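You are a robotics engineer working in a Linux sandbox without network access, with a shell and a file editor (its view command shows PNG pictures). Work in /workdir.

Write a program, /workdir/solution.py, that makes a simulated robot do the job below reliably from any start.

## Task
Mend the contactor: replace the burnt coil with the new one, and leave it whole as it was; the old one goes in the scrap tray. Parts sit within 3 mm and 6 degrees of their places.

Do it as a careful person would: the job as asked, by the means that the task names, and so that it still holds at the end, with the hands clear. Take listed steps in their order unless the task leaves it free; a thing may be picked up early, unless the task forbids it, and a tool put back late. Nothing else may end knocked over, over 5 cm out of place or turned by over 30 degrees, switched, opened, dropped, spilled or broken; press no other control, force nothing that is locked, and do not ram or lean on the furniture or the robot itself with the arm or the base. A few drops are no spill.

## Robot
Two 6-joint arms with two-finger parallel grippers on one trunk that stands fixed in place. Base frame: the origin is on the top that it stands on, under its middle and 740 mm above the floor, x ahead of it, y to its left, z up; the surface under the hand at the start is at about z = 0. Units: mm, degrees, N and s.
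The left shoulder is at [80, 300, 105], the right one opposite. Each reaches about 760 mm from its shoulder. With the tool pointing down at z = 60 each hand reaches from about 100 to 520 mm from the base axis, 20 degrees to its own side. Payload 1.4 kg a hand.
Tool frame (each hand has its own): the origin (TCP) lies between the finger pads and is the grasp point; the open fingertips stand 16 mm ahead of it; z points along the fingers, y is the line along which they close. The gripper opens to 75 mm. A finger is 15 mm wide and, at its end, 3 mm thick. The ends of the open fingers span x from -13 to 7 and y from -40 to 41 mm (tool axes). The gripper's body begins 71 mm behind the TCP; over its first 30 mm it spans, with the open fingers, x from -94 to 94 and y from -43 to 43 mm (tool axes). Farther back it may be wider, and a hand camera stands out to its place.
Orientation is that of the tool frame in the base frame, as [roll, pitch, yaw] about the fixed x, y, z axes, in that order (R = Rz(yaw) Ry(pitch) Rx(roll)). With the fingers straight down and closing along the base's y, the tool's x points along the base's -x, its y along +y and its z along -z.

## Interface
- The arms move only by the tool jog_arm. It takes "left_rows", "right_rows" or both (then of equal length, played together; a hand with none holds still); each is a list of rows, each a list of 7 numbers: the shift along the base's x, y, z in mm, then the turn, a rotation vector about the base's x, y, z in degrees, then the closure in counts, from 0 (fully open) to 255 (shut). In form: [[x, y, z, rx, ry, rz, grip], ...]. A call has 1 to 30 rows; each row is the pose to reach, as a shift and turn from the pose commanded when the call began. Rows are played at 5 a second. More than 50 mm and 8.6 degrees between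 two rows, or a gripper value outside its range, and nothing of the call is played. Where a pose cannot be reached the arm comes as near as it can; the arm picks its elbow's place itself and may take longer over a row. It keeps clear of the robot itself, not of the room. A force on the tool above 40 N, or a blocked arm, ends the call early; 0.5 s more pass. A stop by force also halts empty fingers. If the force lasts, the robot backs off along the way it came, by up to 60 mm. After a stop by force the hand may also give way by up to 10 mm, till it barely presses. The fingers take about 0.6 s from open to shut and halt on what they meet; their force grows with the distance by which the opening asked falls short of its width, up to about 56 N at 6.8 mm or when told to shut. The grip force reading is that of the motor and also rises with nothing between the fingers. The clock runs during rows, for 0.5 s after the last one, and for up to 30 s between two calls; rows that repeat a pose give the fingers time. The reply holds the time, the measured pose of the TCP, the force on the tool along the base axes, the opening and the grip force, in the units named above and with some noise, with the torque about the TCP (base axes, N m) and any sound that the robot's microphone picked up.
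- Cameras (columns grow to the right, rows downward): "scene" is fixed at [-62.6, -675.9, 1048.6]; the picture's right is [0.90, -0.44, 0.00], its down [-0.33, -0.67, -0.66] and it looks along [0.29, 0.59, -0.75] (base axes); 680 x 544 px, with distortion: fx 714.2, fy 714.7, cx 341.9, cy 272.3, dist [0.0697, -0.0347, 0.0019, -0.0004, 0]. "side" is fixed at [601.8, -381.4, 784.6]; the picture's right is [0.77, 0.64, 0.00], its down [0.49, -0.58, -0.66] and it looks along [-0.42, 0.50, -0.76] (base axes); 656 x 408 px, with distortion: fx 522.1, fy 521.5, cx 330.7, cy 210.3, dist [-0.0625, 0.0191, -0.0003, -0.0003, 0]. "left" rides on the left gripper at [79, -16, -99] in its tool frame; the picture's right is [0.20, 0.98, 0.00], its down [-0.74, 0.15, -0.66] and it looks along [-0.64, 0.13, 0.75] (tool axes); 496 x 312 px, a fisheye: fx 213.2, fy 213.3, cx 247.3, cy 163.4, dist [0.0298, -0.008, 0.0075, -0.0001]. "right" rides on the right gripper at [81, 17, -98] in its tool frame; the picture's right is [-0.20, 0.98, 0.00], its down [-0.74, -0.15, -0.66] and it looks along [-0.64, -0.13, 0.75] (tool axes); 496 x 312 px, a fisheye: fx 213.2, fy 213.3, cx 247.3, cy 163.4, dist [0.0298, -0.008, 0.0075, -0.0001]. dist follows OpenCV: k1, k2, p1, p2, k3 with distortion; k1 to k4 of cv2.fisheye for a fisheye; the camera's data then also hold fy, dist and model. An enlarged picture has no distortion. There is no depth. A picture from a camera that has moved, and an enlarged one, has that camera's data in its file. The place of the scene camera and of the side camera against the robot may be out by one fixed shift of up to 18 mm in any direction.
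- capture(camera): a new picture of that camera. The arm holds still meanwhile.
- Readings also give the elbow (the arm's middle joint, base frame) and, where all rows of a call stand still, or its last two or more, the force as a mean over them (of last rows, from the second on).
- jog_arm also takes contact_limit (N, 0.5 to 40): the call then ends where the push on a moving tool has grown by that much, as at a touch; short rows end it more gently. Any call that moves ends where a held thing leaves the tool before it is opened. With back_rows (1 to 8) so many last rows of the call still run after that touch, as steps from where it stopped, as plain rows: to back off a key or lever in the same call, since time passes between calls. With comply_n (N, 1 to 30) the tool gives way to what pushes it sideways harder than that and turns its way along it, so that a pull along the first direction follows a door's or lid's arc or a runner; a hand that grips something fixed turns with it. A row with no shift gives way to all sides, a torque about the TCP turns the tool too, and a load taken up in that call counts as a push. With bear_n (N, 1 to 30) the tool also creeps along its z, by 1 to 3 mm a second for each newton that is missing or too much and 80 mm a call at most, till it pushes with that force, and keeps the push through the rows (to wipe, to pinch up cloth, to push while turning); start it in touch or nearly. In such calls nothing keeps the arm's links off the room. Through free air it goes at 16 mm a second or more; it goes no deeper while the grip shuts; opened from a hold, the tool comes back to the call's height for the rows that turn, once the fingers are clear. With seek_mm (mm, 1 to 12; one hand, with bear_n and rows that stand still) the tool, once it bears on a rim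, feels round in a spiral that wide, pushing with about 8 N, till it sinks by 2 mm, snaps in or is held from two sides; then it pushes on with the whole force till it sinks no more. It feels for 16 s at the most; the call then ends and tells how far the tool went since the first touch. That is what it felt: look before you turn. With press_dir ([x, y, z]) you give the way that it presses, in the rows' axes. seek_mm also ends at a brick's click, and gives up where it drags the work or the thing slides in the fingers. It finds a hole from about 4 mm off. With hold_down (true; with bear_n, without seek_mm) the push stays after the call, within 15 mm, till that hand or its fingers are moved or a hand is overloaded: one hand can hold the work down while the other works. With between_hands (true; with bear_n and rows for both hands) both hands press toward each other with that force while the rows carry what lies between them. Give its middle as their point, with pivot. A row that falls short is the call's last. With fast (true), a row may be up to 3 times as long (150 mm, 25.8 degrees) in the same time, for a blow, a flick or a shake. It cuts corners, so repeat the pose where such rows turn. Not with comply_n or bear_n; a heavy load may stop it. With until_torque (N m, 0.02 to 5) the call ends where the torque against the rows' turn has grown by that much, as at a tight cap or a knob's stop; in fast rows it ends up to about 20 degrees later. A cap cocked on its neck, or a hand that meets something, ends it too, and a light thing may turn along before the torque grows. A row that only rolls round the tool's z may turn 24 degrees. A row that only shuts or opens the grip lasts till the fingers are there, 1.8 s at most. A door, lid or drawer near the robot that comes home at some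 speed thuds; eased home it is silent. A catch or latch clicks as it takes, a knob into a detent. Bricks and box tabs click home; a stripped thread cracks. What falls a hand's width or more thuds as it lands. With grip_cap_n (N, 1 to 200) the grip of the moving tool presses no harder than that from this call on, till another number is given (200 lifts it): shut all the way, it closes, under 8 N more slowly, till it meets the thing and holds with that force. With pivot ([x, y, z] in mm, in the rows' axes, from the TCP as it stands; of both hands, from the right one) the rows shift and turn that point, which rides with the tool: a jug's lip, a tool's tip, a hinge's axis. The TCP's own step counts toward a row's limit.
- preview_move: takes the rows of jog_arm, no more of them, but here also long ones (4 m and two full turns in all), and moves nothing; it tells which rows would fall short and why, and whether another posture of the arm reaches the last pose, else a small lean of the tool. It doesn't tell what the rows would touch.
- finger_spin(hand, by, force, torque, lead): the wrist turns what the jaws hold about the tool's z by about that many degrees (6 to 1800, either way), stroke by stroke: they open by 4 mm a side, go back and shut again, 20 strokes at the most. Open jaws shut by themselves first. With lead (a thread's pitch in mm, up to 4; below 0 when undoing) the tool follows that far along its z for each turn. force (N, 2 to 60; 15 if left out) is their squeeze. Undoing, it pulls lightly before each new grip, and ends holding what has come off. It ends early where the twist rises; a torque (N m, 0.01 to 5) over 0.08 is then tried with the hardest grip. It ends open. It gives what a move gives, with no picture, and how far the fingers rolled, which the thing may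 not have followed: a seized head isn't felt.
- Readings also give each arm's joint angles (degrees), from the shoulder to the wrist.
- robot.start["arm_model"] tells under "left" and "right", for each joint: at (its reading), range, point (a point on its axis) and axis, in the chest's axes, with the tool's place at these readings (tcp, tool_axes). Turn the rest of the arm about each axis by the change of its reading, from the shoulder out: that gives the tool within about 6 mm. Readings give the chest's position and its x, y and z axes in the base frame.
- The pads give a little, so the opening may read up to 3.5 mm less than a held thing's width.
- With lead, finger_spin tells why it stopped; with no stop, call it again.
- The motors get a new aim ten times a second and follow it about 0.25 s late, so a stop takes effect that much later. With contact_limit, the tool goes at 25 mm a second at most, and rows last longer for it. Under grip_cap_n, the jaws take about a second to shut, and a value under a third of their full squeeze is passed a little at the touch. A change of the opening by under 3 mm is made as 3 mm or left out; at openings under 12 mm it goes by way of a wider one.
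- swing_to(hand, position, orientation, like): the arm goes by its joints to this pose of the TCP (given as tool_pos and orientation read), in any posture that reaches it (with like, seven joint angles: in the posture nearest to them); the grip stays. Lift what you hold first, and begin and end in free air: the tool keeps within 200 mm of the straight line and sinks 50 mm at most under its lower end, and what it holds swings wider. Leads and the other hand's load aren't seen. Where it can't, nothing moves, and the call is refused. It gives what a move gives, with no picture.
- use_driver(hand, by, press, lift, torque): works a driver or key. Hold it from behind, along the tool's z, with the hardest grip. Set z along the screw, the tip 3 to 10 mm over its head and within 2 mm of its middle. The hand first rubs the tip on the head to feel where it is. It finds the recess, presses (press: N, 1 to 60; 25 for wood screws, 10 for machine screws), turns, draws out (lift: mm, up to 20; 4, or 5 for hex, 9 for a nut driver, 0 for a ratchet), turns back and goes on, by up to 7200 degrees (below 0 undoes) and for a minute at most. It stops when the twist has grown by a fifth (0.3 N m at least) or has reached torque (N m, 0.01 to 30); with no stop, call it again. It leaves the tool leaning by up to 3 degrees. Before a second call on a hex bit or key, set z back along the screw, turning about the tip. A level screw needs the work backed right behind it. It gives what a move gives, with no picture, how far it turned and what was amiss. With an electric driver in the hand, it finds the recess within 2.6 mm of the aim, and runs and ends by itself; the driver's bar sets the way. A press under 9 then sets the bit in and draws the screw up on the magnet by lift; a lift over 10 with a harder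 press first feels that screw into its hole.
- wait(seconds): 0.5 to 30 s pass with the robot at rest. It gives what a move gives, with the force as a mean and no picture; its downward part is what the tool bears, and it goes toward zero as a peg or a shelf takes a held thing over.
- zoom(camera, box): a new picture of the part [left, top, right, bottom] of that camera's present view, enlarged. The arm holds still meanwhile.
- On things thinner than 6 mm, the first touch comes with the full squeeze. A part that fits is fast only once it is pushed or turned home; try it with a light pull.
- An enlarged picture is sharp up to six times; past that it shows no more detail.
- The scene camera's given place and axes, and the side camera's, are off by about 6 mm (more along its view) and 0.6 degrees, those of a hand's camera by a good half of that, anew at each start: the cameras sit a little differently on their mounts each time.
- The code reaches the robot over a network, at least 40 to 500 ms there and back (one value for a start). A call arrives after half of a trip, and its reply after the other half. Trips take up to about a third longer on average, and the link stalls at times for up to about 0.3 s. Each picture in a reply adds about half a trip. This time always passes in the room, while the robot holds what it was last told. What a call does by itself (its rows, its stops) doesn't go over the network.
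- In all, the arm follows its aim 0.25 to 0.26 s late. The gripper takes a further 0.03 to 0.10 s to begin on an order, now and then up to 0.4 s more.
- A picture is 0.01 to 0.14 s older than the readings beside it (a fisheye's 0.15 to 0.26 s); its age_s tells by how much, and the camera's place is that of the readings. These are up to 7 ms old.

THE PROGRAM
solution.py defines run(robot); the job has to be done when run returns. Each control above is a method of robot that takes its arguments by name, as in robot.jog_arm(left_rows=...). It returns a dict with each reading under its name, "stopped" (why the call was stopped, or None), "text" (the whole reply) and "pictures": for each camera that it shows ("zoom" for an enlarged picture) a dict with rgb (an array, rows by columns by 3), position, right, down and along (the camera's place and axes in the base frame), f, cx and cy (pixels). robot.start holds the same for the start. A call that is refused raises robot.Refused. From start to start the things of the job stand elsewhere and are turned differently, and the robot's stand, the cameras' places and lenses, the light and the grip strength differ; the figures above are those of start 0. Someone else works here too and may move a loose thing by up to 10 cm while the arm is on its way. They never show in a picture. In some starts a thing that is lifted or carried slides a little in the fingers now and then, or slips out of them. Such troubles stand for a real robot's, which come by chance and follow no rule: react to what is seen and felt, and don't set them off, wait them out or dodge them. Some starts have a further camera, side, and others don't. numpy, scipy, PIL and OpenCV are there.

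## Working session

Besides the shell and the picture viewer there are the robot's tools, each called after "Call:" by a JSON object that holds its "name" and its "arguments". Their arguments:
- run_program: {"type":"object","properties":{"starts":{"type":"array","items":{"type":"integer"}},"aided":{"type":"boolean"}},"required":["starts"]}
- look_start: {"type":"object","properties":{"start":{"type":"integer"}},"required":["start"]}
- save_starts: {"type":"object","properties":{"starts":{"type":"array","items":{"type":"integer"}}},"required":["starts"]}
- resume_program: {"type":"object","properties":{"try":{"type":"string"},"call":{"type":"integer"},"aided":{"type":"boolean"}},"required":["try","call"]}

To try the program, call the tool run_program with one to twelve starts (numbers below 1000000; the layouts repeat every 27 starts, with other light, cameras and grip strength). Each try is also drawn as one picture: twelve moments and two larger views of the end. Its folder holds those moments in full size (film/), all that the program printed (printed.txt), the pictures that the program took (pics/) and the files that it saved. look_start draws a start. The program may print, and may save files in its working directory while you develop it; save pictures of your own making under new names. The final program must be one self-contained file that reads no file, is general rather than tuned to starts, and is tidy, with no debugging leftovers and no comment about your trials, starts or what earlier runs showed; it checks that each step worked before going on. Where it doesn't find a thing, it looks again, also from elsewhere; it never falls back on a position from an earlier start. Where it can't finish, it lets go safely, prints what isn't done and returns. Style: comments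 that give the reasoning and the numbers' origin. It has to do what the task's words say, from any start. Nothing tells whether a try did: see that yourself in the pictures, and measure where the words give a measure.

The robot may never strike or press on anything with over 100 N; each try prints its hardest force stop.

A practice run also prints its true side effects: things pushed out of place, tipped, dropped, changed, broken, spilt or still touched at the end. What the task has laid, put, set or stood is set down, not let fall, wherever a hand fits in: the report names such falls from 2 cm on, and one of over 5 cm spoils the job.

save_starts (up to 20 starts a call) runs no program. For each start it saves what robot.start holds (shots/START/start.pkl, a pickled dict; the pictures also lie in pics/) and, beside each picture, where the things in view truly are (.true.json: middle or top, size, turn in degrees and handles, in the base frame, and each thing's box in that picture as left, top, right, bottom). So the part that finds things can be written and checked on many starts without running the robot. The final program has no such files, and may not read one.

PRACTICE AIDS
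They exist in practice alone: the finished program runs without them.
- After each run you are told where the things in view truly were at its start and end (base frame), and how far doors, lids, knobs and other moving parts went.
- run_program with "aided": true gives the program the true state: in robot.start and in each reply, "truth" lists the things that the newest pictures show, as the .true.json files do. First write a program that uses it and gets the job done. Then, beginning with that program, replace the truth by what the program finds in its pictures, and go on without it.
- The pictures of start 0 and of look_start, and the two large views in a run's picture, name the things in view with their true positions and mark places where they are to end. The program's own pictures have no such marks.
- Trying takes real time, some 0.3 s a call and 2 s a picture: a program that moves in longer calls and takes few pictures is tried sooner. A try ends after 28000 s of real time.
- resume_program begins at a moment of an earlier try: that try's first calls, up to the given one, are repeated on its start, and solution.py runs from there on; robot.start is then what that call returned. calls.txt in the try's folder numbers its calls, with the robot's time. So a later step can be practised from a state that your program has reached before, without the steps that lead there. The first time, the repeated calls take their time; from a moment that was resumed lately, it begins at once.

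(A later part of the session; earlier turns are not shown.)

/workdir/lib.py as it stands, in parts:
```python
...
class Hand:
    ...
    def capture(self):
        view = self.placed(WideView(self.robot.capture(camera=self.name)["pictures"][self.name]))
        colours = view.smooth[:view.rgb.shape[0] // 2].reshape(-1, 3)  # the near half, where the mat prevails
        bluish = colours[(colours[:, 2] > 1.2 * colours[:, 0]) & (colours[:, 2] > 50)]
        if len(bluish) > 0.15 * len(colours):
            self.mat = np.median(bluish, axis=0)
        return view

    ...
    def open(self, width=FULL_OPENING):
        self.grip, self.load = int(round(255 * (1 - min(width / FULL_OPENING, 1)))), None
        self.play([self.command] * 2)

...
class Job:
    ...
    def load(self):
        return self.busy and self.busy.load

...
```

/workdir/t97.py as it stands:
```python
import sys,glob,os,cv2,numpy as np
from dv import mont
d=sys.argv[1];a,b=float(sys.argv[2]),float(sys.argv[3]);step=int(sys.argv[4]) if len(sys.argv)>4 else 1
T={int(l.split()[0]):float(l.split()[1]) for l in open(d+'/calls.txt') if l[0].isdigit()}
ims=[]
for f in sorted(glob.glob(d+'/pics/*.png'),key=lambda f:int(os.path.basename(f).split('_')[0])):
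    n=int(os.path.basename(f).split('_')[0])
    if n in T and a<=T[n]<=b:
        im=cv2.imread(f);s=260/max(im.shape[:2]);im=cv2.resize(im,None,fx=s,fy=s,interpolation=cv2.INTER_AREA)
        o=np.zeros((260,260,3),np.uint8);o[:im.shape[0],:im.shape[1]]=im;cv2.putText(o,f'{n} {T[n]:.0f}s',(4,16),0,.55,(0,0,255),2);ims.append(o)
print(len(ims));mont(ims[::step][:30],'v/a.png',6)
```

View /workdir/v/a.png

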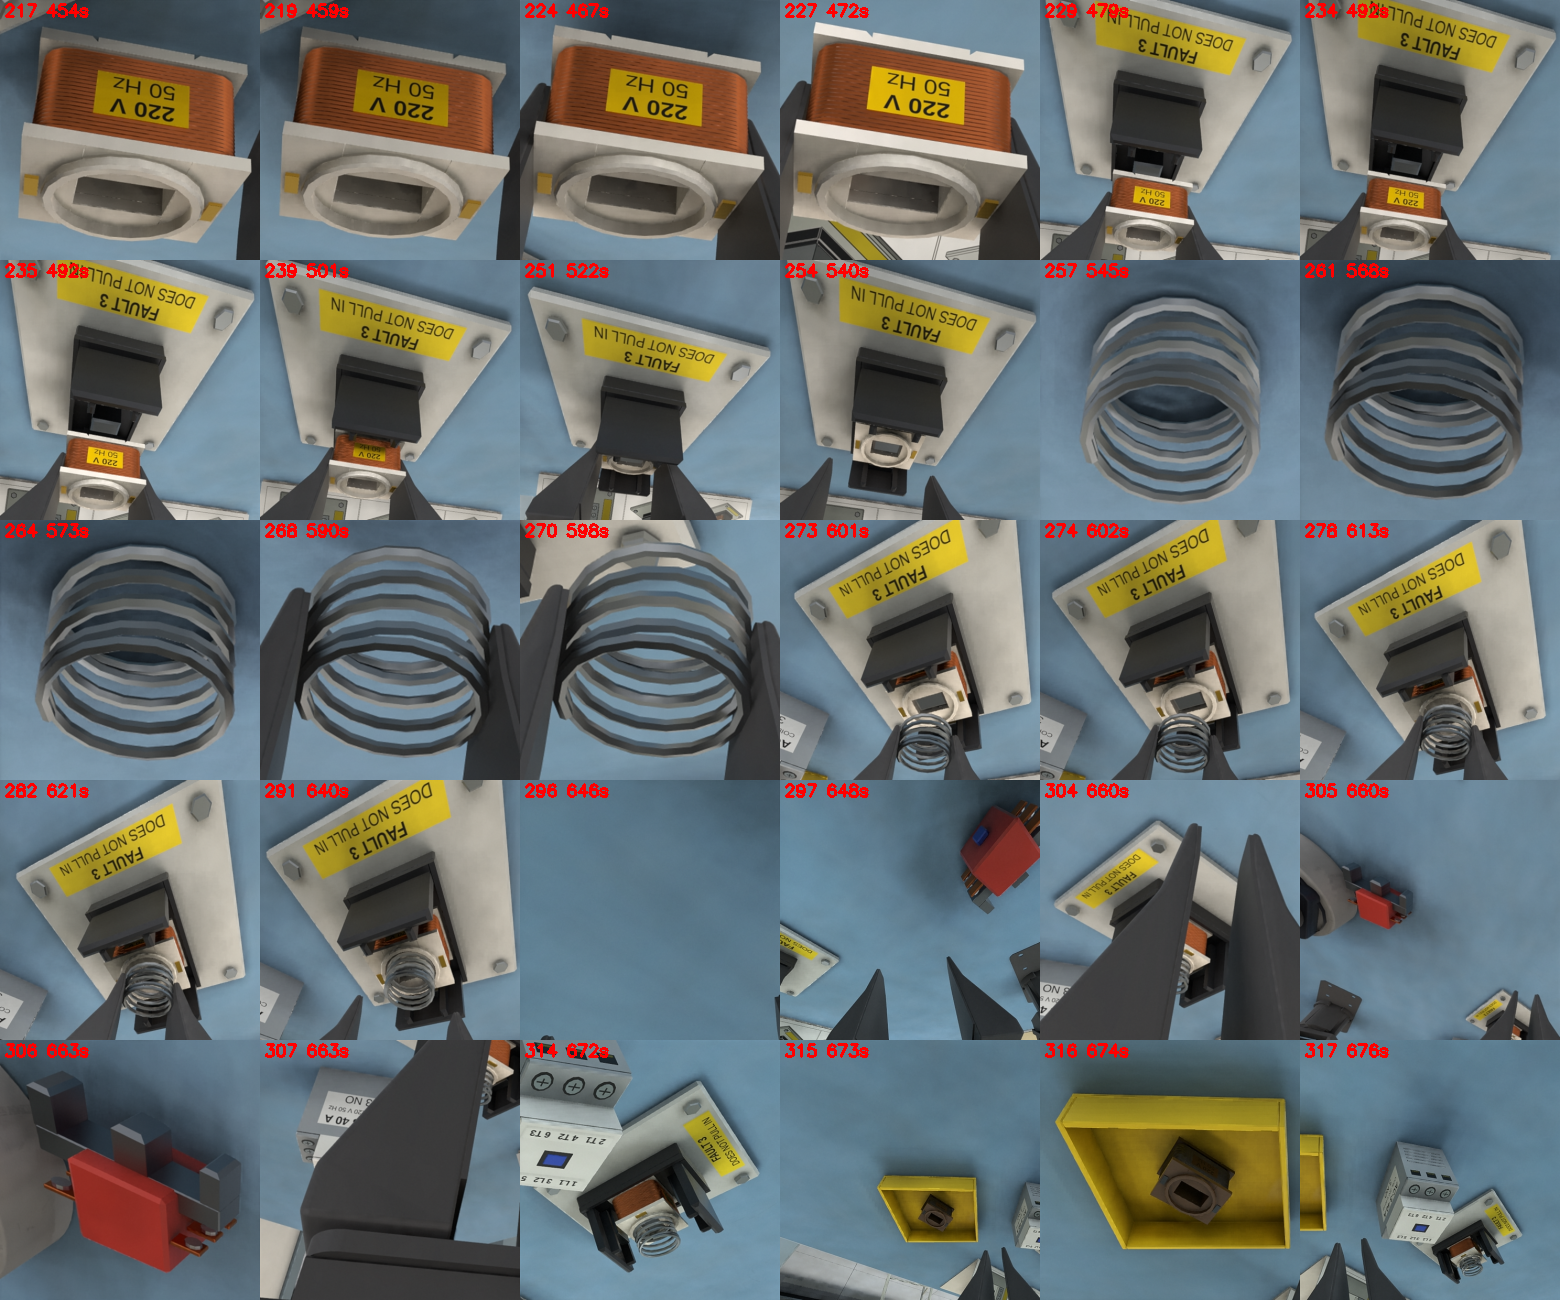

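```bash
cd /workdir && python3 t97.py runs/069_start3003 677 930; cp v/a.png v/a1.png; python3 t97.py runs/069_start3011 60 813 4; cp v/a.png v/a2.png
```

```text
43
131
```

View /workdir/v/a1.png

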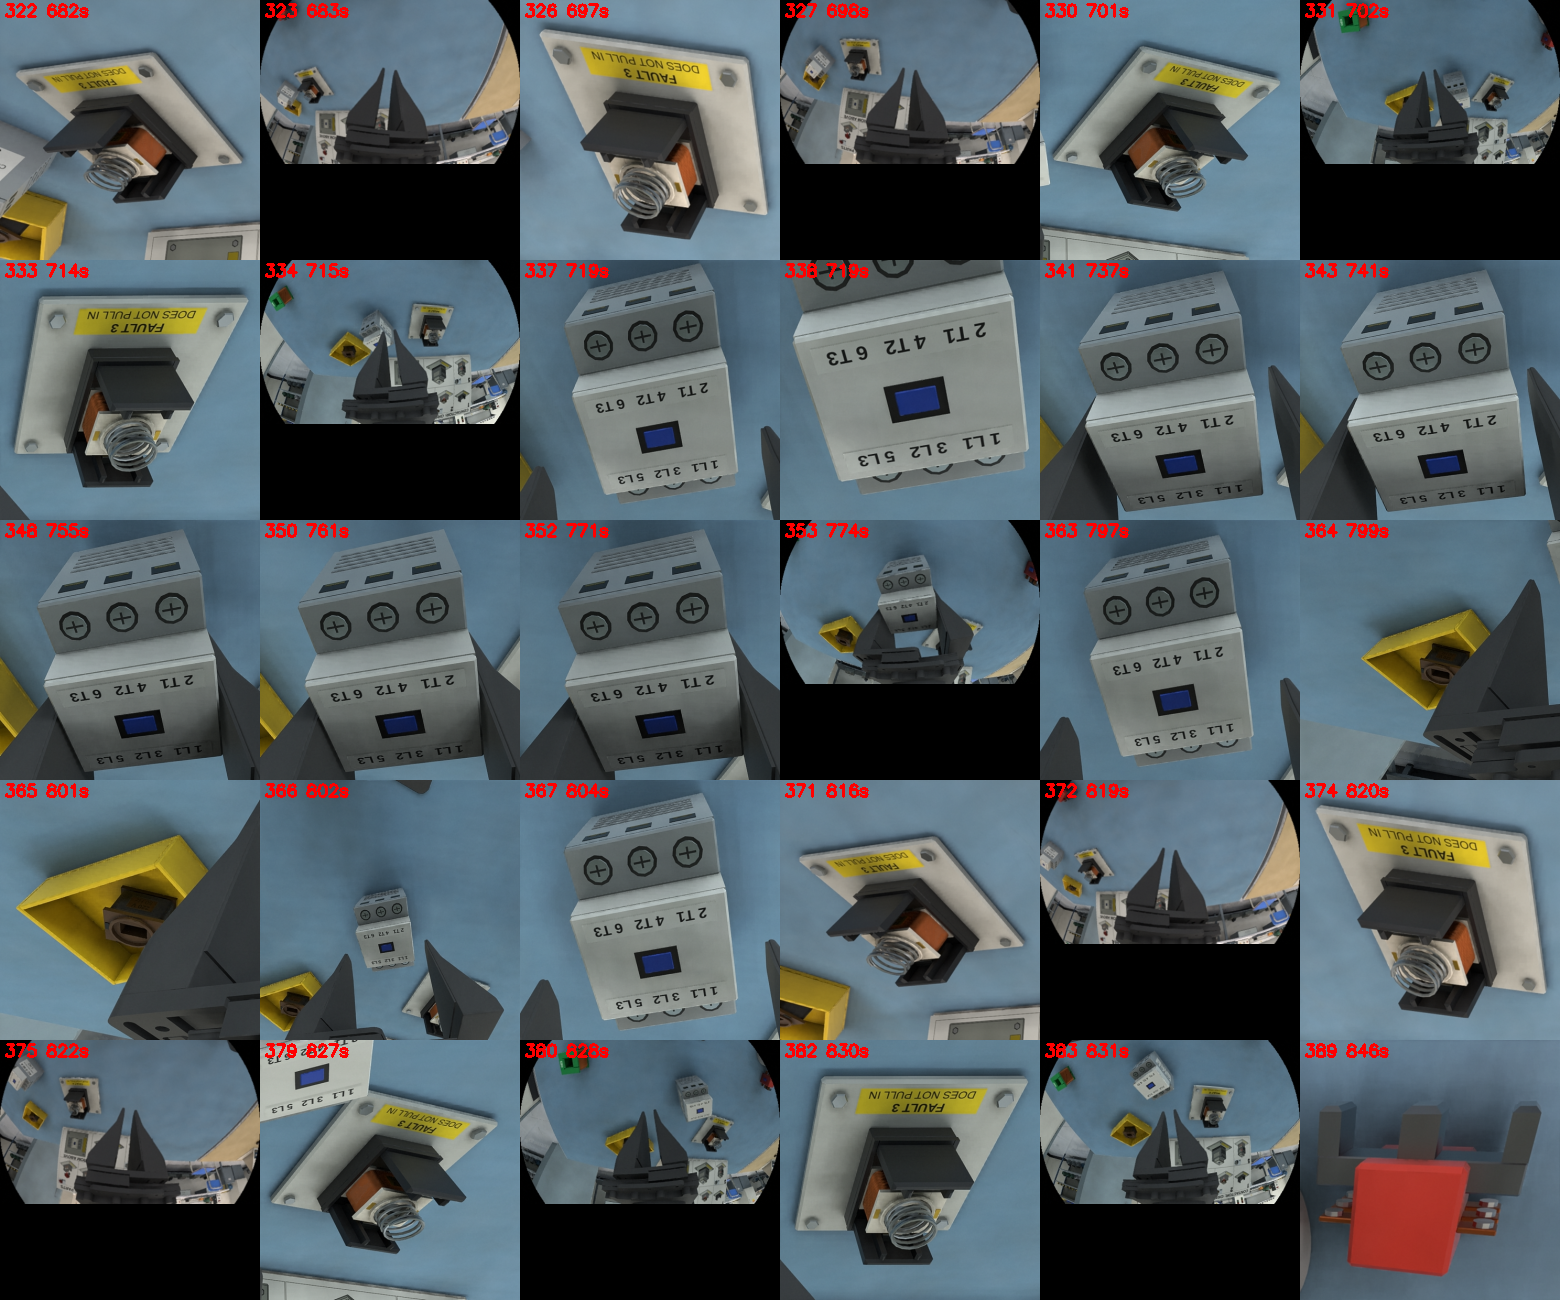

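View /workdir/v/a2.png

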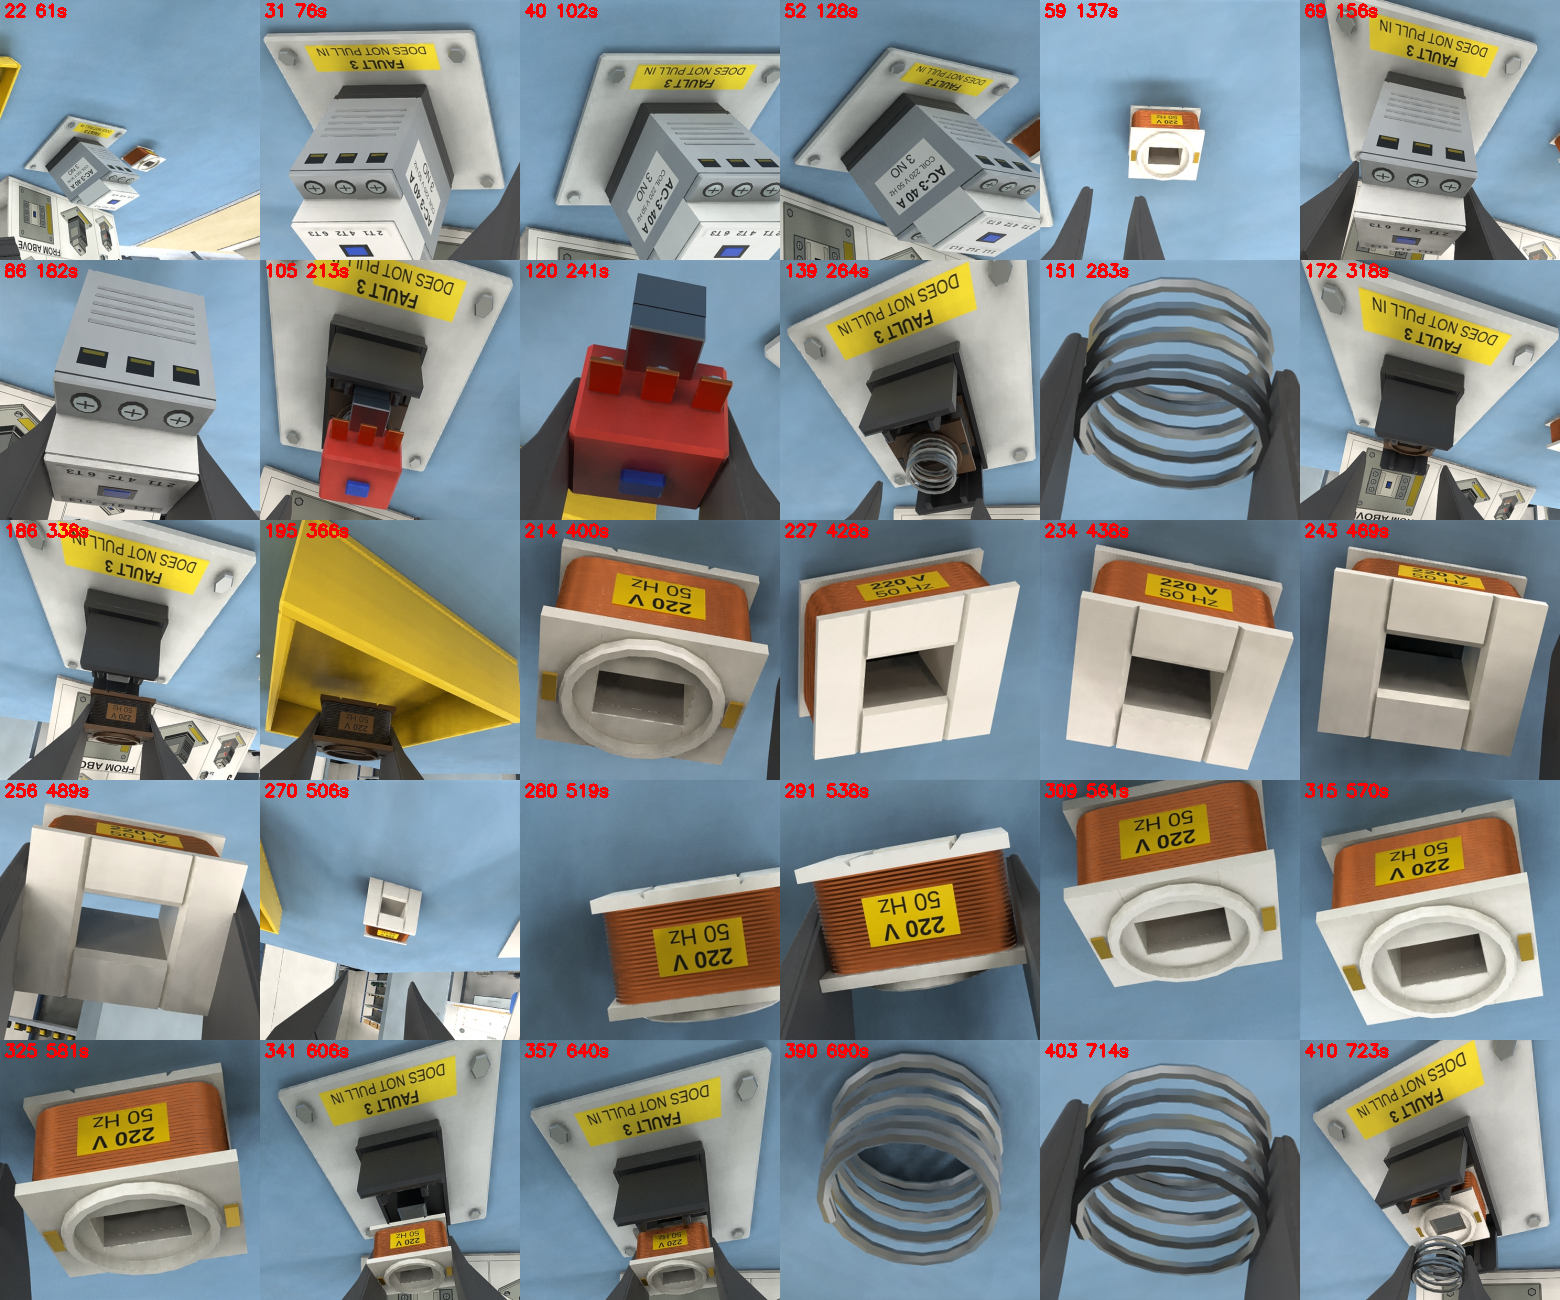

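```bash
cd /workdir && cat v/devsol.py; sed -n 1,80p dev2.py; sed -n 210,228p runs/069_start3011/calls.txt | tr '\n' ';'; python3 t97.py runs/069_start3011 398 430
```

```text
import sys;sys.path.insert(0,'/workdir')
from dev2 import *
def run(robot):
    spy=Spy(robot)
    try: Job(spy).run()
    except End: print('CUT by the dev watchdog')
    finally: spy.dump();log('real',time.time()-spy.t0,'cpu',time.process_time())
import sys,pickle,time,os,glob;sys.path.insert(0,'/workdir')
import lib
from lib import *
from dv import draw,mont,load,plot
np.set_printoptions(precision=2,suppress=True,linewidth=220)
LIMIT=[1000,2000];LOG=[None];N=[0];CALLS=[];FITS=[];T0=[0]
def log(*a):
    if LOG[0]: print(f'[{N[0]}]',*a,file=LOG[0],flush=True)
NAMES={id(getattr(lib,n)):n for n in 'BASE COVER CARRIER NEW_COIL OLD_COIL SPRING TRAY WHOLE'.split()}
def lean_reply(r):
    r=dict(r);r['pictures']={k:{a:b for a,b in p.items() if a!='rgb'} for k,p in r.get('pictures',{}).items()};return r
class Spy:
    def __init__(s,rb):
        s.rb,s.start,s.Refused=rb,rb.start,rb.Refused;LOG[0]=open('log.txt','w');s.t0=time.time()
    def __getattr__(s,name):
        f=getattr(s.rb,name)
        def g(**k):
            if N[0]>LIMIT[0] or time.time()-s.t0>LIMIT[1]: raise End()
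            try: r=f(**k)
            except s.Refused as e: log('!! REFUSED',name,e,str(k)[:300]);raise
            N[0]+=1;CALLS.append((name,k,lean_reply(r)));T0[0]=r.get('time',T0[0])
            extra=[l for l in r['text'].split('\n') if 'sound' in l or 'hear' in l]
            if r['stopped'] or extra: log(f'!! {name}',r['stopped'],extra)
            return r
        return g
    def dump(s): pickle.dump((lean_reply(s.start),CALLS),open('calls.pkl','wb'))
class End(BaseException): pass
class Replay:
    class Refused(Exception): pass
    def __init__(s,d,until=10**9,out=None):
        s.start,s.calls=pickle.load(open(d+'/calls.pkl','rb'));s.until=until;N[0]=0;LOG[0]=out;FITS.clear()
        rd=lambda f:cv2.imread(f)[:,:,::-1].copy()
        for c,p in s.start['pictures'].items(): p['rgb']=rd(f'{d}/pics/000_{c}.png')
        s.files=[f for f in sorted(glob.glob(d+'/pics/*.png'),key=lambda f:int(os.path.basename(f).split('_')[0])) if '/000_' not in f];s.rd=rd
    def __getattr__(s,name):
        def g(**k):
            if N[0]>=min(len(s.calls),s.until) or s.calls[N[0]][0]!=name: raise End()
            r=lean_reply(s.calls[N[0]][2]);N[0]+=1
            for p in r['pictures'].values(): p['rgb']=s.rd(s.files.pop(0))
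            return r
        return g
KEEP=[False]
_fit=Fit.__init__
def fit(self,view,shape,guess,spread,others=(),about=np.eye(4),wide=1):
    _fit(self,view,shape,guess,spread,others,about,wide)
    n=NAMES.get(id(shape),'fingers')
    log(f'    fit {n} q={self.quality:.2f} n={self.count} f={view.f:.0f} d={untwist(inv(guess)@self.T).round(1)}')
    if KEEP[0]: FITS.append(dict(call=N[0],name=n,view=view,shape=shape,guess=guess,T=self.T,q=self.quality,spread=spread,about=about,wide=wide,others=others))
Fit.__init__=fit
def show(f,scale=1,guess=False):
    im=draw(f['view'],[(f['shape'],f['guess' if guess else 'T'])],scale,f['others'])
    cv2.putText(im,f"{f['call']} {f['name']} {f['q']:.2f}",(4,16),0,.55,(0,0,255),2);return im
def chartpic(b,name=None):
    im=np.zeros(b.bare.shape+(3,),np.uint8);im[b.bare]=(180,120,60)
    for t in b.standing():
        m=t.distance(CELLS+(0,0,max(2,t.T[2,3]+1)))<0
        im[m]=im[m]//2+np.array((0,0,120) if t.name=='something' else (0,120,0),np.uint8)
    im=cv2.resize(im[::-1,::-1],None,fx=2,fy=2,interpolation=cv2.INTER_NEAREST)
    if name: cv2.imwrite(name,im)
    return im
def wrap(cls,name,after=None):
    f=getattr(cls,name)
    def g(self,*a,**k):
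        d=' '.join(getattr(x,'name',x) if hasattr(x,'name') or isinstance(x,str) else '' for x in a)
        if not after: log(f'> {name} {d} t={T0[0]}')
        try: r=f(self,*a,**k)
        except Trouble as e:
            if not getattr(e,'seen',0): e.seen=1;log(f'!! TROUBLE in {name}: {e}')
            raise
        if after: log(after(self,r,*a,**k))
        return r
    setattr(cls,name,g)
for n in 'way_round shove take put find insert set_down press recover survey steer unload pick_out tip_in'.split(): wrap(Job,n)
def _st(h,r,goal,pace=0,free=0): return f'  straight {h.name[0]} to {goal[:3,3].round(1)} short {r.round(1)} F {h.force} w {h.width}'
wrap(Hand,'straight',_st);wrap(Hand,'nudge',lambda h,r,g,p:f'  nudge z {g[2,3]:.1f} short {between(h.tool,g).round(1)} F {h.force} fr {h.friction[:,1:3].ravel().round(1)}')
wrap(Hand,'lower',lambda h,r,most,push=0:f'  lower {most:.1f} held={r} z {(h.tool@h.hold)[2,3]:.1f} F {h.force}')
wrap(Hand,'bear',lambda h,r,f:f'  bear {f.round(1)} z {h.tool[2,3]:.1f} lean {lean(h.tool@h.hold):.1f} F {h.force} M {h.reply[h.name+"_ft_torque"]}')
wrap(Hand,'feel_round',lambda h,r:f'  feel z {(h.tool@h.hold)[2,3]:.1f}')
wrap(Hand,'shut',lambda h,r,f:f'  shut w {h.width}')
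wrap(Planner,'shoving',lambda p,r,part:r and f'  shoving {r[0].name} q={r[0].joints_for(r[1]).round()} at {r[1][:3,3].round()} rise {r[2]} by {r[3][:3,3].round()}')
210 393.8 s jog_arm;211 394.0 s zoom;212 396.2 s jog_arm;213 398.1 s jog_arm;214 400.0 s jog_arm;215 400.2 s zoom;216 414.5 s jog_arm;217 417.2 s jog_arm;218 417.3 s zoom;219 420.5 s jog_arm;220 420.6 s zoom;221 420.9 s capture;222 422.9 s jog_arm;223 424.0 s jog_arm;224 425.1 s jog_arm;225 426.2 s jog_arm;226 427.2 s jog_arm;227 428.3 s jog_arm;228 429.1 s jog_arm;6
```

```bash
cd /workdir && python3 - <<'E'
import cv2,numpy as np
d='runs/069_start3003/film/'
ims=[cv2.imread(d+f) for f in ['06_316s.png','07_440s.png','08_558s.png','09_782s.png']]
print(ims[0].shape)
ims=[cv2.resize(i[150:480,0:440],None,fx=1.7,fy=1.7) for i in ims]
cv2.imwrite('v/a1.png',np.vstack([np.hstack(ims[:2]),np.hstack(ims[2:])]))
E
```

```text
(400, 640, 3)
```

View /workdir/v/a1.png

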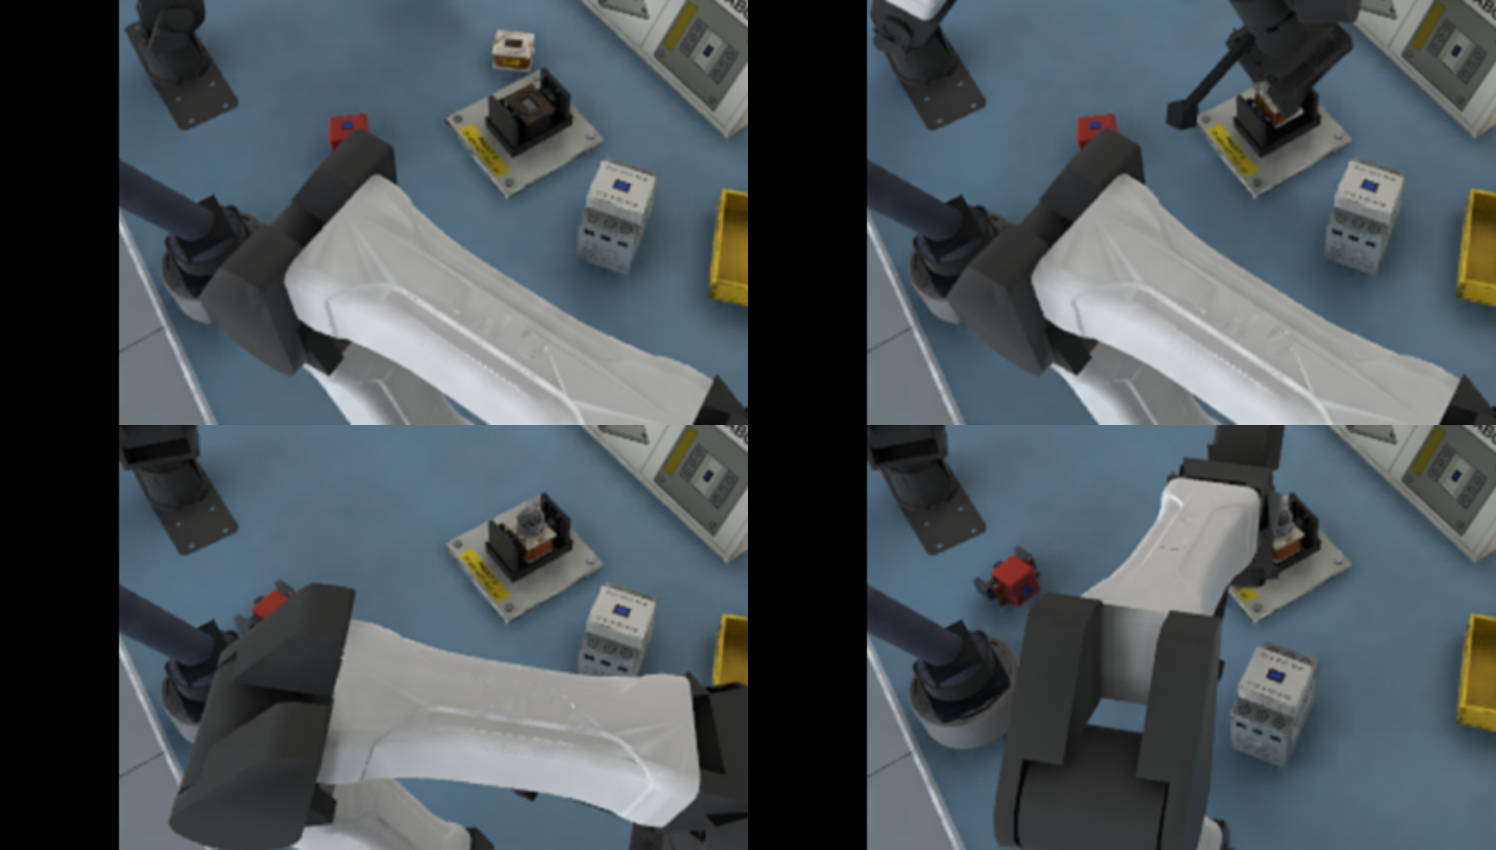

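```bash
cd /workdir && cat > t130.py <<'E'
import sys,glob,os,json
d=sys.argv[1];a,b=map(int,sys.argv[2:4])
C=[l.split() for l in open(d+'/calls.txt') if l[0].isdigit()]
P=[f for f in sorted(glob.glob(d+'/pics/*.png'),key=lambda f:int(os.path.basename(f).split('_')[0])) if '/000_' not in f]
Z=[c for c in C if c[3] in('zoom','capture')]
print(len(P),len(Z))
for c,f in zip(Z,P):
    n=int(os.path.basename(f).split('_')[0])
    if a<=n<=b:
        j=json.load(open(f[:-3]+'json'));print(c[0],c[1],os.path.basename(f),j.get('position'))
E
python3 t130.py runs/069_start3003 250 306; python3 t130.py runs/069_start3011 205 232
cat > solution.py <<'E'
def run(robot):
    print(robot.start['text'][:900])
    for c in ('scene','left','right'):
        r=robot.capture(camera=c)
        print(c,[t for t in r['truth'] if 'carrier' in str(t)] if isinstance(r['truth'],list) else r['truth'])
E
```

```text
165 165
215 449.2 251_zoom.png [240.1, -26.1, 105.1]
218 454.4 254_zoom.png [241.1, -26.7, 145.6]
221 460.8 257_zoom.png [298.2, 232.4, 122.9]
224 466.7 261_zoom.png [299.0, 232.7, 96.7]
227 472.1 264_zoom.png [299.2, 232.5, 95.1]
231 481.8 268_zoom.png [298.8, 233.0, 110.0]
233 488.4 270_zoom.png [268.3, 104.3, 169.5]
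235 492.3 273_zoom.png [260.9, 34.3, 173.7]
236 493.1 274_zoom.png [260.9, 34.4, 173.8]
240 501.6 278_zoom.png [275.0, 25.6, 170.9]
244 508.1 282_zoom.png [275.2, 25.4, 169.3]
252 521.9 291_zoom.png [265.1, 32.2, 176.3]
257 544.8 296_zoom.png [104.2, -14.9, 161.9]
258 545.2 297_zoom.png [104.2, -14.9, 161.9]
264 573.0 304_zoom.png [160.4, 261.1, 269.6]
265 573.6 305_zoom.png [160.4, 261.1, 269.6]
266 582.0 306_zoom.png [160.5, 261.2, 269.8]
150 150
173 318.2 206_zoom.png [195.2, -145.2, 110.4]
176 325.5 210_zoom.png [228.2, 164.3, 152.2]
177 325.9 211_zoom.png [228.2, 164.3, 152.2]
180 330.1 214_zoom.png [230.4, 167.9, 117.6]
182 332.2 216_zoom.png [231.1, 168.3, 114.9]
186 338.5 220_zoom.png [232.0, 167.0, 130.0]
191 347.0 226_zoom.png [203.8, 60.2, 228.4]
192 348.3 227_zoom.png [203.8, 60.2, 228.4]
193 353.3 228_zoom.png [203.7, 60.2, 228.3]
194 357.1 229_zoom.png [203.7, 60.3, 228.3]
195 365.9 230_zoom.png [203.6, 60.4, 228.2]
```

Call:
{"name": "resume_program", "arguments": {"try": "069_start3003", "call": 252, "aided": true}}

```text
start 3003: the program ran to its end; ended at 523 s after 3 calls; force stops 0; side effects: none; picture: runs/070_start3003/film.png
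truly, at the start (base frame, mm): new coil middle [397.0, 81.0, 16.0], turned 137.0 degrees; contactor cover middle [350.0, -20.0, 69.0], turned -90.0 degrees; scrap tray top [464.0, -309.0, 3.0], turned -48.0 degrees; scrap tray middle [464.0, -309.0, 18.0], turned -48.0 degrees; green coil middle [200.0, -480.0, 25.0], turned 9.0 degrees; leaflet middle [622.0, 51.0, 133.0], turned -89.0 degrees
truly, at the end (base frame, mm): new coil middle [351.0, -21.0, 36.0], turned 90.0 degrees; return spring middle [352.0, -21.0, 58.0], turned -94.0 degrees; contact carrier middle [171.0, 67.0, 25.0], turned -27.0 degrees; contactor cover middle [346.0, -183.0, 45.0], turned -57.0 degrees; burnt coil middle [466.0, -309.0, 20.0], turned -87.0 degrees; scrap tray top [464.0, -309.0, 3.0], turned -48.0 degrees; green coil middle [200.0, -480.0, 25.0], turned 9.0 degrees; leaflet middle [622.0, 51.0, 133.0], turned -89.0 degrees; scrap tray middle [464.0, -309.0, 18.0], turned -48.0 degrees
2.27 times; it has an f, cx and cy of its own
scene [{'name': 'contact carrier', 'centre': [171.0, 67.0, 25.0], 'size': [40.0, 62.0, 50.0], 'yaw': -27.0, 'tilt': 0, 'foot_top_z': [0.0, 50.0]}]
left [{'name': 'contact carrier', 'centre': [171.0, 67.0, 25.0], 'size': [40.0, 62.0, 50.0], 'yaw': -27.0, 'tilt': 0, 'foot_top_z': [0.0, 50.0]}]
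right [{'name': 'contact carrier', 'centre': [171.0, 67.0, 25.0], 'size': [40.0, 62.0, 50.0], 'yaw': -27.0, 'tilt': 0, 'foot_top_z': [0.0, 50.0]}]
```

```bash
cd /workdir && sed -n 215,260p runs/069_start3003/calls.txt | tr '\n' ';'
```

```text
215 449.2 s zoom;216 450.9 s jog_arm;217 454.2 s jog_arm;218 454.4 s zoom;219 459.2 s jog_arm;220 460.6 s jog_arm;221 460.8 s zoom;222 464.1 s jog_arm;223 466.4 s jog_arm;224 466.7 s zoom;225 470.2 s jog_arm;226 471.8 s jog_arm;227 472.1 s zoom;228 476.8 s jog_arm;229 479.0 s jog_arm;230 481.5 s jog_arm;231 481.8 s zoom;232 488.2 s jog_arm;233 488.4 s zoom;234 492.1 s jog_arm;235 492.3 s zoom;236 493.1 s zoom;237 497.6 s jog_arm;238 499.2 s jog_arm;239 501.4 s jog_arm;240 501.6 s zoom;241 503.6 s jog_arm;242 505.7 s jog_arm;243 507.8 s jog_arm;244 508.1 s zoom;245 509.7 s jog_arm;246 510.6 s jog_arm;247 512.3 s jog_arm;248 516.6 s jog_arm;249 517.6 s jog_arm;250 518.9 s jog_arm;251 521.7 s jog_arm;252 521.9 s zoom;253 532.0 s jog_arm;254 540.2 s jog_arm;255 543.2 s jog_arm;256 544.5 s jog_arm;257 544.8 s zoom;258 545.2 s zoom;259 558.4 s jog_arm;260 561.3 s jog_arm;
```

Call:
{"name": "resume_program", "arguments": {"try": "069_start3003", "call": 254, "aided": true}}

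```text
start 3003: the program ran to its end; ended at 541 s after 3 calls; force stops 0; side effects: none; picture: runs/071_start3003/film.png
truly, at the start (base frame, mm): new coil middle [397.0, 81.0, 16.0], turned 137.0 degrees; contactor cover middle [350.0, -20.0, 69.0], turned -90.0 degrees; scrap tray top [464.0, -309.0, 3.0], turned -48.0 degrees; scrap tray middle [464.0, -309.0, 18.0], turned -48.0 degrees; green coil middle [200.0, -480.0, 25.0], turned 9.0 degrees; leaflet middle [622.0, 51.0, 133.0], turned -89.0 degrees
truly, at the end (base frame, mm): new coil middle [351.0, -21.0, 36.0], turned 90.0 degrees; return spring middle [352.0, -21.0, 58.0], turned -94.0 degrees; contact carrier middle [171.0, 67.0, 25.0], turned -27.0 degrees; contactor cover middle [346.0, -183.0, 45.0], turned -57.0 degrees; burnt coil middle [466.0, -309.0, 20.0], turned -87.0 degrees; scrap tray top [464.0, -309.0, 3.0], turned -48.0 degrees; scrap tray middle [464.0, -309.0, 18.0], turned -48.0 degrees; leaflet middle [622.0, 51.0, 133.0], turned -89.0 degrees; green coil middle [200.0, -480.0, 25.0], turned 9.0 degrees
time: 540.2
left_tool_pos: [123.1, 448.1, 163.6]
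left_orientation: [-179.9, 2.0, -110.1]
left_contact_force: [-0.7, 0.8, 0.5]
left_ft_torque: [-0.02, -0.03, -0.02]
left_grip_width: 48.9
left_grip_force: 0.1
left_joint angles: [-67.6, -15.7, 0.0, 108.9, 84.8, 90.0, 2.3]
left_elbow: [40.1, 251.9, 359.0]
right_tool_pos: [195.5, -30.6, 87.8]
right_orientation: [178.5, 15.9, -125.0]
right_contact_force: [-0.3, -3.0, -0.9]
right_ft_torque: [0.0, 0.05, 0.07]
right_grip_width: 65.5
right_grip_force: 0.1
right_joint angles: [62.5, 1.7, 0.0, 110.7, 51.6, 90.6, 7.3]
right_elbow: [72.8, -275.1, 368.9]
right joints allow a turn about the tool's z of: [110.0, -130.0]
chest position: [0.1, -0.0, 105.0]
chest axes: [[1.0, 0.0, 0.0], [0.0, 1.0, 0.0], [0.0, 0.0, 1.0]]
scene [{'name': 'contact carrier', 'centre': [171.0, 67.0, 25.0], 'size': [40.0, 62.0, 50.0], 'yaw': -27.0, 'tilt': 0, 'foot_top_z': [0.0, 50.0]}]
left [{'name': 'contact carrier', 'centre': [171.0, 67.0, 25.0], 'size': [40.0, 62.0, 50.0], 'yaw': -27.0, 'tilt': 0, 'foot_top_z': [0.0, 50.0]}]
right [{'name': 'contact carrier', 'centre': [171.0, 67.0, 25.0], 'size': [40.0, 62.0, 50.0], 'yaw': -27.0, 'tilt': 0, 'foot_top_z': [0.0, 50.0]}]
```

```bash
cd /workdir && wc -l src/*.py && grep -n "def \|^class " src/*.py | grep -v "^src/[abc]" | cut -c1-130
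```

```text
   232 src/a_geometry.py
   113 src/b_models.py
   231 src/c_vision.py
    76 src/d_kinematics.py
   324 src/e_hand.py
   376 src/f_bench.py
   339 src/g_planner.py
   618 src/h_job.py
  2309 total
src/d_kinematics.py:5:def signed_angle(a, b, axis):
src/d_kinematics.py:11:def rotations(axis, angle):
src/d_kinematics.py:15:class Kinematics:
src/d_kinematics.py:18:    def __init__(self, start, name):
src/d_kinematics.py:31:    def links(self, q):
src/d_kinematics.py:42:    def forward(self, q):
src/d_kinematics.py:45:    def joints(self, tools):
src/d_kinematics.py:52:    def solve(self, tools):
src/d_kinematics.py:66:        def flat(v):
src/e_hand.py:18:class Trouble(Exception):
src/e_hand.py:22:def aimed(position, pitch=0.0, yaw=0.0):
src/e_hand.py:27:class Hand:
src/e_hand.py:28:    def __init__(self, robot, name, side):
src/e_hand.py:42:    def note(self, reply):
src/e_hand.py:51:    def tool_at(self, q, error=None):
src/e_hand.py:55:    def joints_for(self, tools):
src/e_hand.py:58:    def slack(self, q):
src/e_hand.py:62:    def within_limits(self, q, spare=1):
src/e_hand.py:67:    def tool(self):
src/e_hand.py:71:    def camera(self):
src/e_hand.py:75:    def skin(self):
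src/e_hand.py:82:    def zoom(self, points):
src/e_hand.py:88:    def faces(self, point):
src/e_hand.py:91:    def capture(self):
src/e_hand.py:99:    def placed(self, view):
src/e_hand.py:109:    def find_mount(self):
src/e_hand.py:122:    def in_front(self):
src/e_hand.py:127:    def measure(self, view, shape, T, freedom, others, seen=None):
src/e_hand.py:147:    def believe(self, fit):
src/e_hand.py:150:    def anchor(self, move):
src/e_hand.py:157:    def play(self, poses, **options):
src/e_hand.py:174:    def loading(self, q):
src/e_hand.py:179:    def driven(self, q, sense=0):
src/e_hand.py:187:    def follow(self, path, pace, free=True):
src/e_hand.py:204:    def learn(self, start, aim, sense):
src/e_hand.py:219:    def straight(self, goal, pace=8.0, free=True):
src/e_hand.py:227:    def rise(self, height):
src/e_hand.py:237:    def nudge(self, goal, point):
src/e_hand.py:245:        def change(T):
src/e_hand.py:248:        def outcome(joints):
src/e_hand.py:260:    def lower(self, most, push=10):
src/e_hand.py:277:    def leads(self, force):
src/e_hand.py:285:    def bear(self, force):
src/e_hand.py:289:    def pull_out(self, height):
src/e_hand.py:304:    def feel_round(self):
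src/e_hand.py:312:    def relax(self):
src/e_hand.py:316:    def open(self, width=FULL_OPENING):
src/e_hand.py:320:    def shut(self, force):
src/f_bench.py:15:class Thing:
src/f_bench.py:18:    def __init__(self, name, shape, T=None, bulk=None):
src/f_bench.py:25:    def put_at(self, T, known=True):
src/f_bench.py:28:    def distance(self, points):
src/f_bench.py:39:    def middle(self):
src/f_bench.py:43:    def heights(self):
src/f_bench.py:46:    def grounded(self, turn):
src/f_bench.py:57:class Part(Thing):
src/f_bench.py:64:    def __init__(self, name, shape, seat, entry, holds, pitch, force=60, symmetry=180):
src/f_bench.py:87:    def footing(self, lie):
src/f_bench.py:92:    def like(self, T, other):
src/f_bench.py:97:    def turn_over(self):
src/f_bench.py:102:    def toppling(self, lie):
src/f_bench.py:111:def unlike(seen, colour):
src/f_bench.py:117:def patches(mask, least=4):
src/f_bench.py:124:def box_about(centre, radius, height):
src/f_bench.py:129:class Bench:
src/f_bench.py:130:    def __init__(self):
src/f_bench.py:157:    def seat(self, part):
src/f_bench.py:160:    def standing(self, but=None):
src/f_bench.py:163:    def scene(self, but=None):
src/f_bench.py:166:    def clearance(self, points, but=None):
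src/f_bench.py:171:    def glance(self, hand):
src/f_bench.py:174:    def colours(self, view, mat, height=0):
src/f_bench.py:180:    def yellow_patches(self, height):
src/f_bench.py:187:    def judge(self, view, mat, in_front):
src/f_bench.py:199:    def chart(self):
src/f_bench.py:211:    def strike_out(self, centre, radius):
src/f_bench.py:214:    def still_bare(self, hand, centre, radius):
src/f_bench.py:219:    def place_leaflet(self):
src/f_bench.py:235:    def shift_leaflet(self, part):
src/f_bench.py:245:    def cover_turn(self, hand, T):
src/f_bench.py:262:    def coil_reversed(self, hand):
src/f_bench.py:276:    def measure(self, hand, view, thing, T, freedom, seen=None):
src/f_bench.py:287:    def lies(self, thing, centre):
src/f_bench.py:289:        def headed(rests, step):
src/f_bench.py:302:    def can_lie(self, thing, T):
src/f_bench.py:314:    def recognise(self, hand, thing, centre, reach, lists):
src/f_bench.py:332:        def gain(colour, height):
src/f_bench.py:336:        def match(lie):
src/f_bench.py:349:        def candidates():
src/g_planner.py:17:def hand_balls(side):
src/g_planner.py:25:class Planner:
src/g_planner.py:26:    def __init__(self, bench, hands):
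src/g_planner.py:31:    def room(self, points, but=None):
src/g_planner.py:35:    def body_room(self, hand, q):
src/g_planner.py:45:    def finger_room(self, tools, width, but, spare):
src/g_planner.py:50:    def strain(self, hand, tools, spare):
src/g_planner.py:62:    def column(self, hand, part, T, grasp, width, spare):
src/g_planner.py:91:    def downward(part, T):
src/g_planner.py:97:    def spots(self, part):
src/g_planner.py:109:    def goals(self, part, place, lies):
src/g_planner.py:125:    def destination(self, hand, part, grasp, width, goals, spare):
src/g_planner.py:137:    def stops(self, part, rests, onward, slanted=False):
src/g_planner.py:152:        def suits(k):
src/g_planner.py:157:    def stages(self, part, T, place):
src/g_planner.py:183:    def best_grip(self, part, place, spare):
src/g_planner.py:187:        def costs(hand):
src/g_planner.py:197:        def column(k):
src/g_planner.py:212:    def taking(self, moves):
src/g_planner.py:220:    def ways_out(self, part):
src/g_planner.py:230:    def shoving(self, part):
src/g_planner.py:241:        def room(hand, tools, but=None):
src/g_planner.py:258:    def leaving(self, hand, place):
src/g_planner.py:269:    def lacking(self, hand):
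src/g_planner.py:275:    def route(self, hand, goal):
src/g_planner.py:279:        def measure(q):
src/g_planner.py:286:            def free(q):
src/g_planner.py:300:    def search(hand, ends, free):
src/g_planner.py:306:        def leg(a, b):
src/h_job.py:11:def gap_between(shape, A, B):
src/h_job.py:18:def travelled(shape, A, B):
src/h_job.py:23:class Job:
src/h_job.py:24:    def __init__(self, robot):
src/h_job.py:37:    def load(self):
src/h_job.py:42:    def lookout(self, hand, k):
src/h_job.py:46:    def travel(self, hand, q):
src/h_job.py:54:    def withdraw(self):
src/h_job.py:59:    def back_out(self, hand):
src/h_job.py:64:    def get_clear(self, hand):
src/h_job.py:74:    def carry(self, hand, q):
src/h_job.py:89:    def look(self, hand, thing=None, freedom=STANDING, needed=FAIR):
src/h_job.py:115:    def take_bearings(self, hand, view):
src/h_job.py:134:    def check_load(self, hand, view):
src/h_job.py:157:    def prepare(self):
src/h_job.py:171:    def survey(self):
src/h_job.py:195:    def find_contactor(self, hand):
src/h_job.py:208:    def go_and_see(self, hand, k):
src/h_job.py:221:    def look_round(self, lookouts):
src/h_job.py:228:    def pick_out(self, hand, thing, centre, reach, thorough=True):
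src/h_job.py:240:    def seek(self, thing, centre, reach, views, thorough=True):
src/h_job.py:242:        def hindrance(choice):
src/h_job.py:258:    def find(self, thing):
src/h_job.py:285:    def is_in(self, part, place):
src/h_job.py:299:    def way_round(self, part, place):
src/h_job.py:324:    def steer(self, hand, part, now, goal, tolerance):
src/h_job.py:338:    def take(self, part, place):
src/h_job.py:350:        def target():
src/h_job.py:382:    def shove(self, part):
src/h_job.py:403:    def put(self, hand, place):
src/h_job.py:435:    def release(self, hand, opening, rise):
src/h_job.py:441:    def set_down(self, hand, goal):
src/h_job.py:448:    def insert(self, hand, seat, top):
src/h_job.py:452:        def now():
src/h_job.py:455:        def height():
src/h_job.py:485:    def tip_in(self, hand, seat):
src/h_job.py:508:    def press(self, hand):
src/h_job.py:525:    def unload(self):
src/h_job.py:535:    def recover(self):
src/h_job.py:556:    def remaining(self):
src/h_job.py:564:    def advance(self):
src/h_job.py:592:    def run(self):
src/h_job.py:617:def run(robot):
```

Call:
{"name": "resume_program", "arguments": {"try": "069_start3003", "call": 255, "aided": true}}

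```text
start 3003: the program ran to its end; ended at 544 s after 3 calls; force stops 0; side effects: none; picture: runs/072_start3003/film.png
truly, at the start (base frame, mm): new coil middle [397.0, 81.0, 16.0], turned 137.0 degrees; contactor cover middle [350.0, -20.0, 69.0], turned -90.0 degrees; scrap tray top [464.0, -309.0, 3.0], turned -48.0 degrees; scrap tray middle [464.0, -309.0, 18.0], turned -48.0 degrees; green coil middle [200.0, -480.0, 25.0], turned 9.0 degrees; leaflet middle [622.0, 51.0, 133.0], turned -89.0 degrees
truly, at the end (base frame, mm): new coil middle [351.0, -21.0, 36.0], turned 90.0 degrees; return spring middle [352.0, -21.0, 58.0], turned -94.0 degrees; contact carrier middle [77.0, 56.0, 20.0], turned -72.0 degrees; contactor cover middle [346.0, -183.0, 45.0], turned -57.0 degrees; burnt coil middle [466.0, -309.0, 20.0], turned -87.0 degrees; scrap tray top [464.0, -309.0, 3.0], turned -48.0 degrees; leaflet middle [622.0, 51.0, 133.0], turned -89.0 degrees
time: 543.2
left_tool_pos: [123.1, 448.0, 163.6]
left_orientation: [-179.9, 2.0, -110.1]
left_contact_force: [-0.7, 0.9, 0.5]
left_ft_torque: [-0.02, -0.03, -0.02]
left_grip_width: 48.9
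left_grip_force: 0.1
left_joint angles: [-67.6, -15.7, 0.0, 108.9, 84.8, 90.0, 2.3]
left_elbow: [40.1, 251.9, 359.0]
right_tool_pos: [164.4, 70.5, 87.1]
right_orientation: [178.0, 16.1, -118.6]
right_contact_force: [1.2, 1.3, 0.4]
right_ft_torque: [0.01, 0.04, 0.03]
right_grip_width: 65.5
right_grip_force: 0.1
right_joint angles: [73.5, 19.5, 0.0, 89.6, 54.7, 91.3, 11.7]
right_elbow: [90.8, -196.1, 353.9]
right joints allow a turn about the tool's z of: [110.0, -130.0]
chest position: [0.1, -0.0, 105.0]
chest axes: [[1.0, 0.0, 0.0], [0.0, 1.0, 0.0], [0.0, 0.0, 1.0]]
scene [{'name': 'contact carrier', 'centre': [77.0, 56.0, 20.0], 'size': [40.0, 62.0, 50.0], 'yaw': -72.0, 'tilt': 90, 'foot_top_z': [0.0, 40.0]}]
left [{'name': 'contact carrier', 'centre': [77.0, 56.0, 20.0], 'size': [40.0, 62.0, 50.0], 'yaw': -72.0, 'tilt': 90, 'foot_top_z': [0.0, 40.0]}]
right [{'name': 'contact carrier', 'centre': [77.0, 56.0, 20.0], 'size': [40.0, 62.0, 50.0], 'yaw': -72.0, 'tilt': 90, 'foot_top_z': [0.0, 40.0]}]
```

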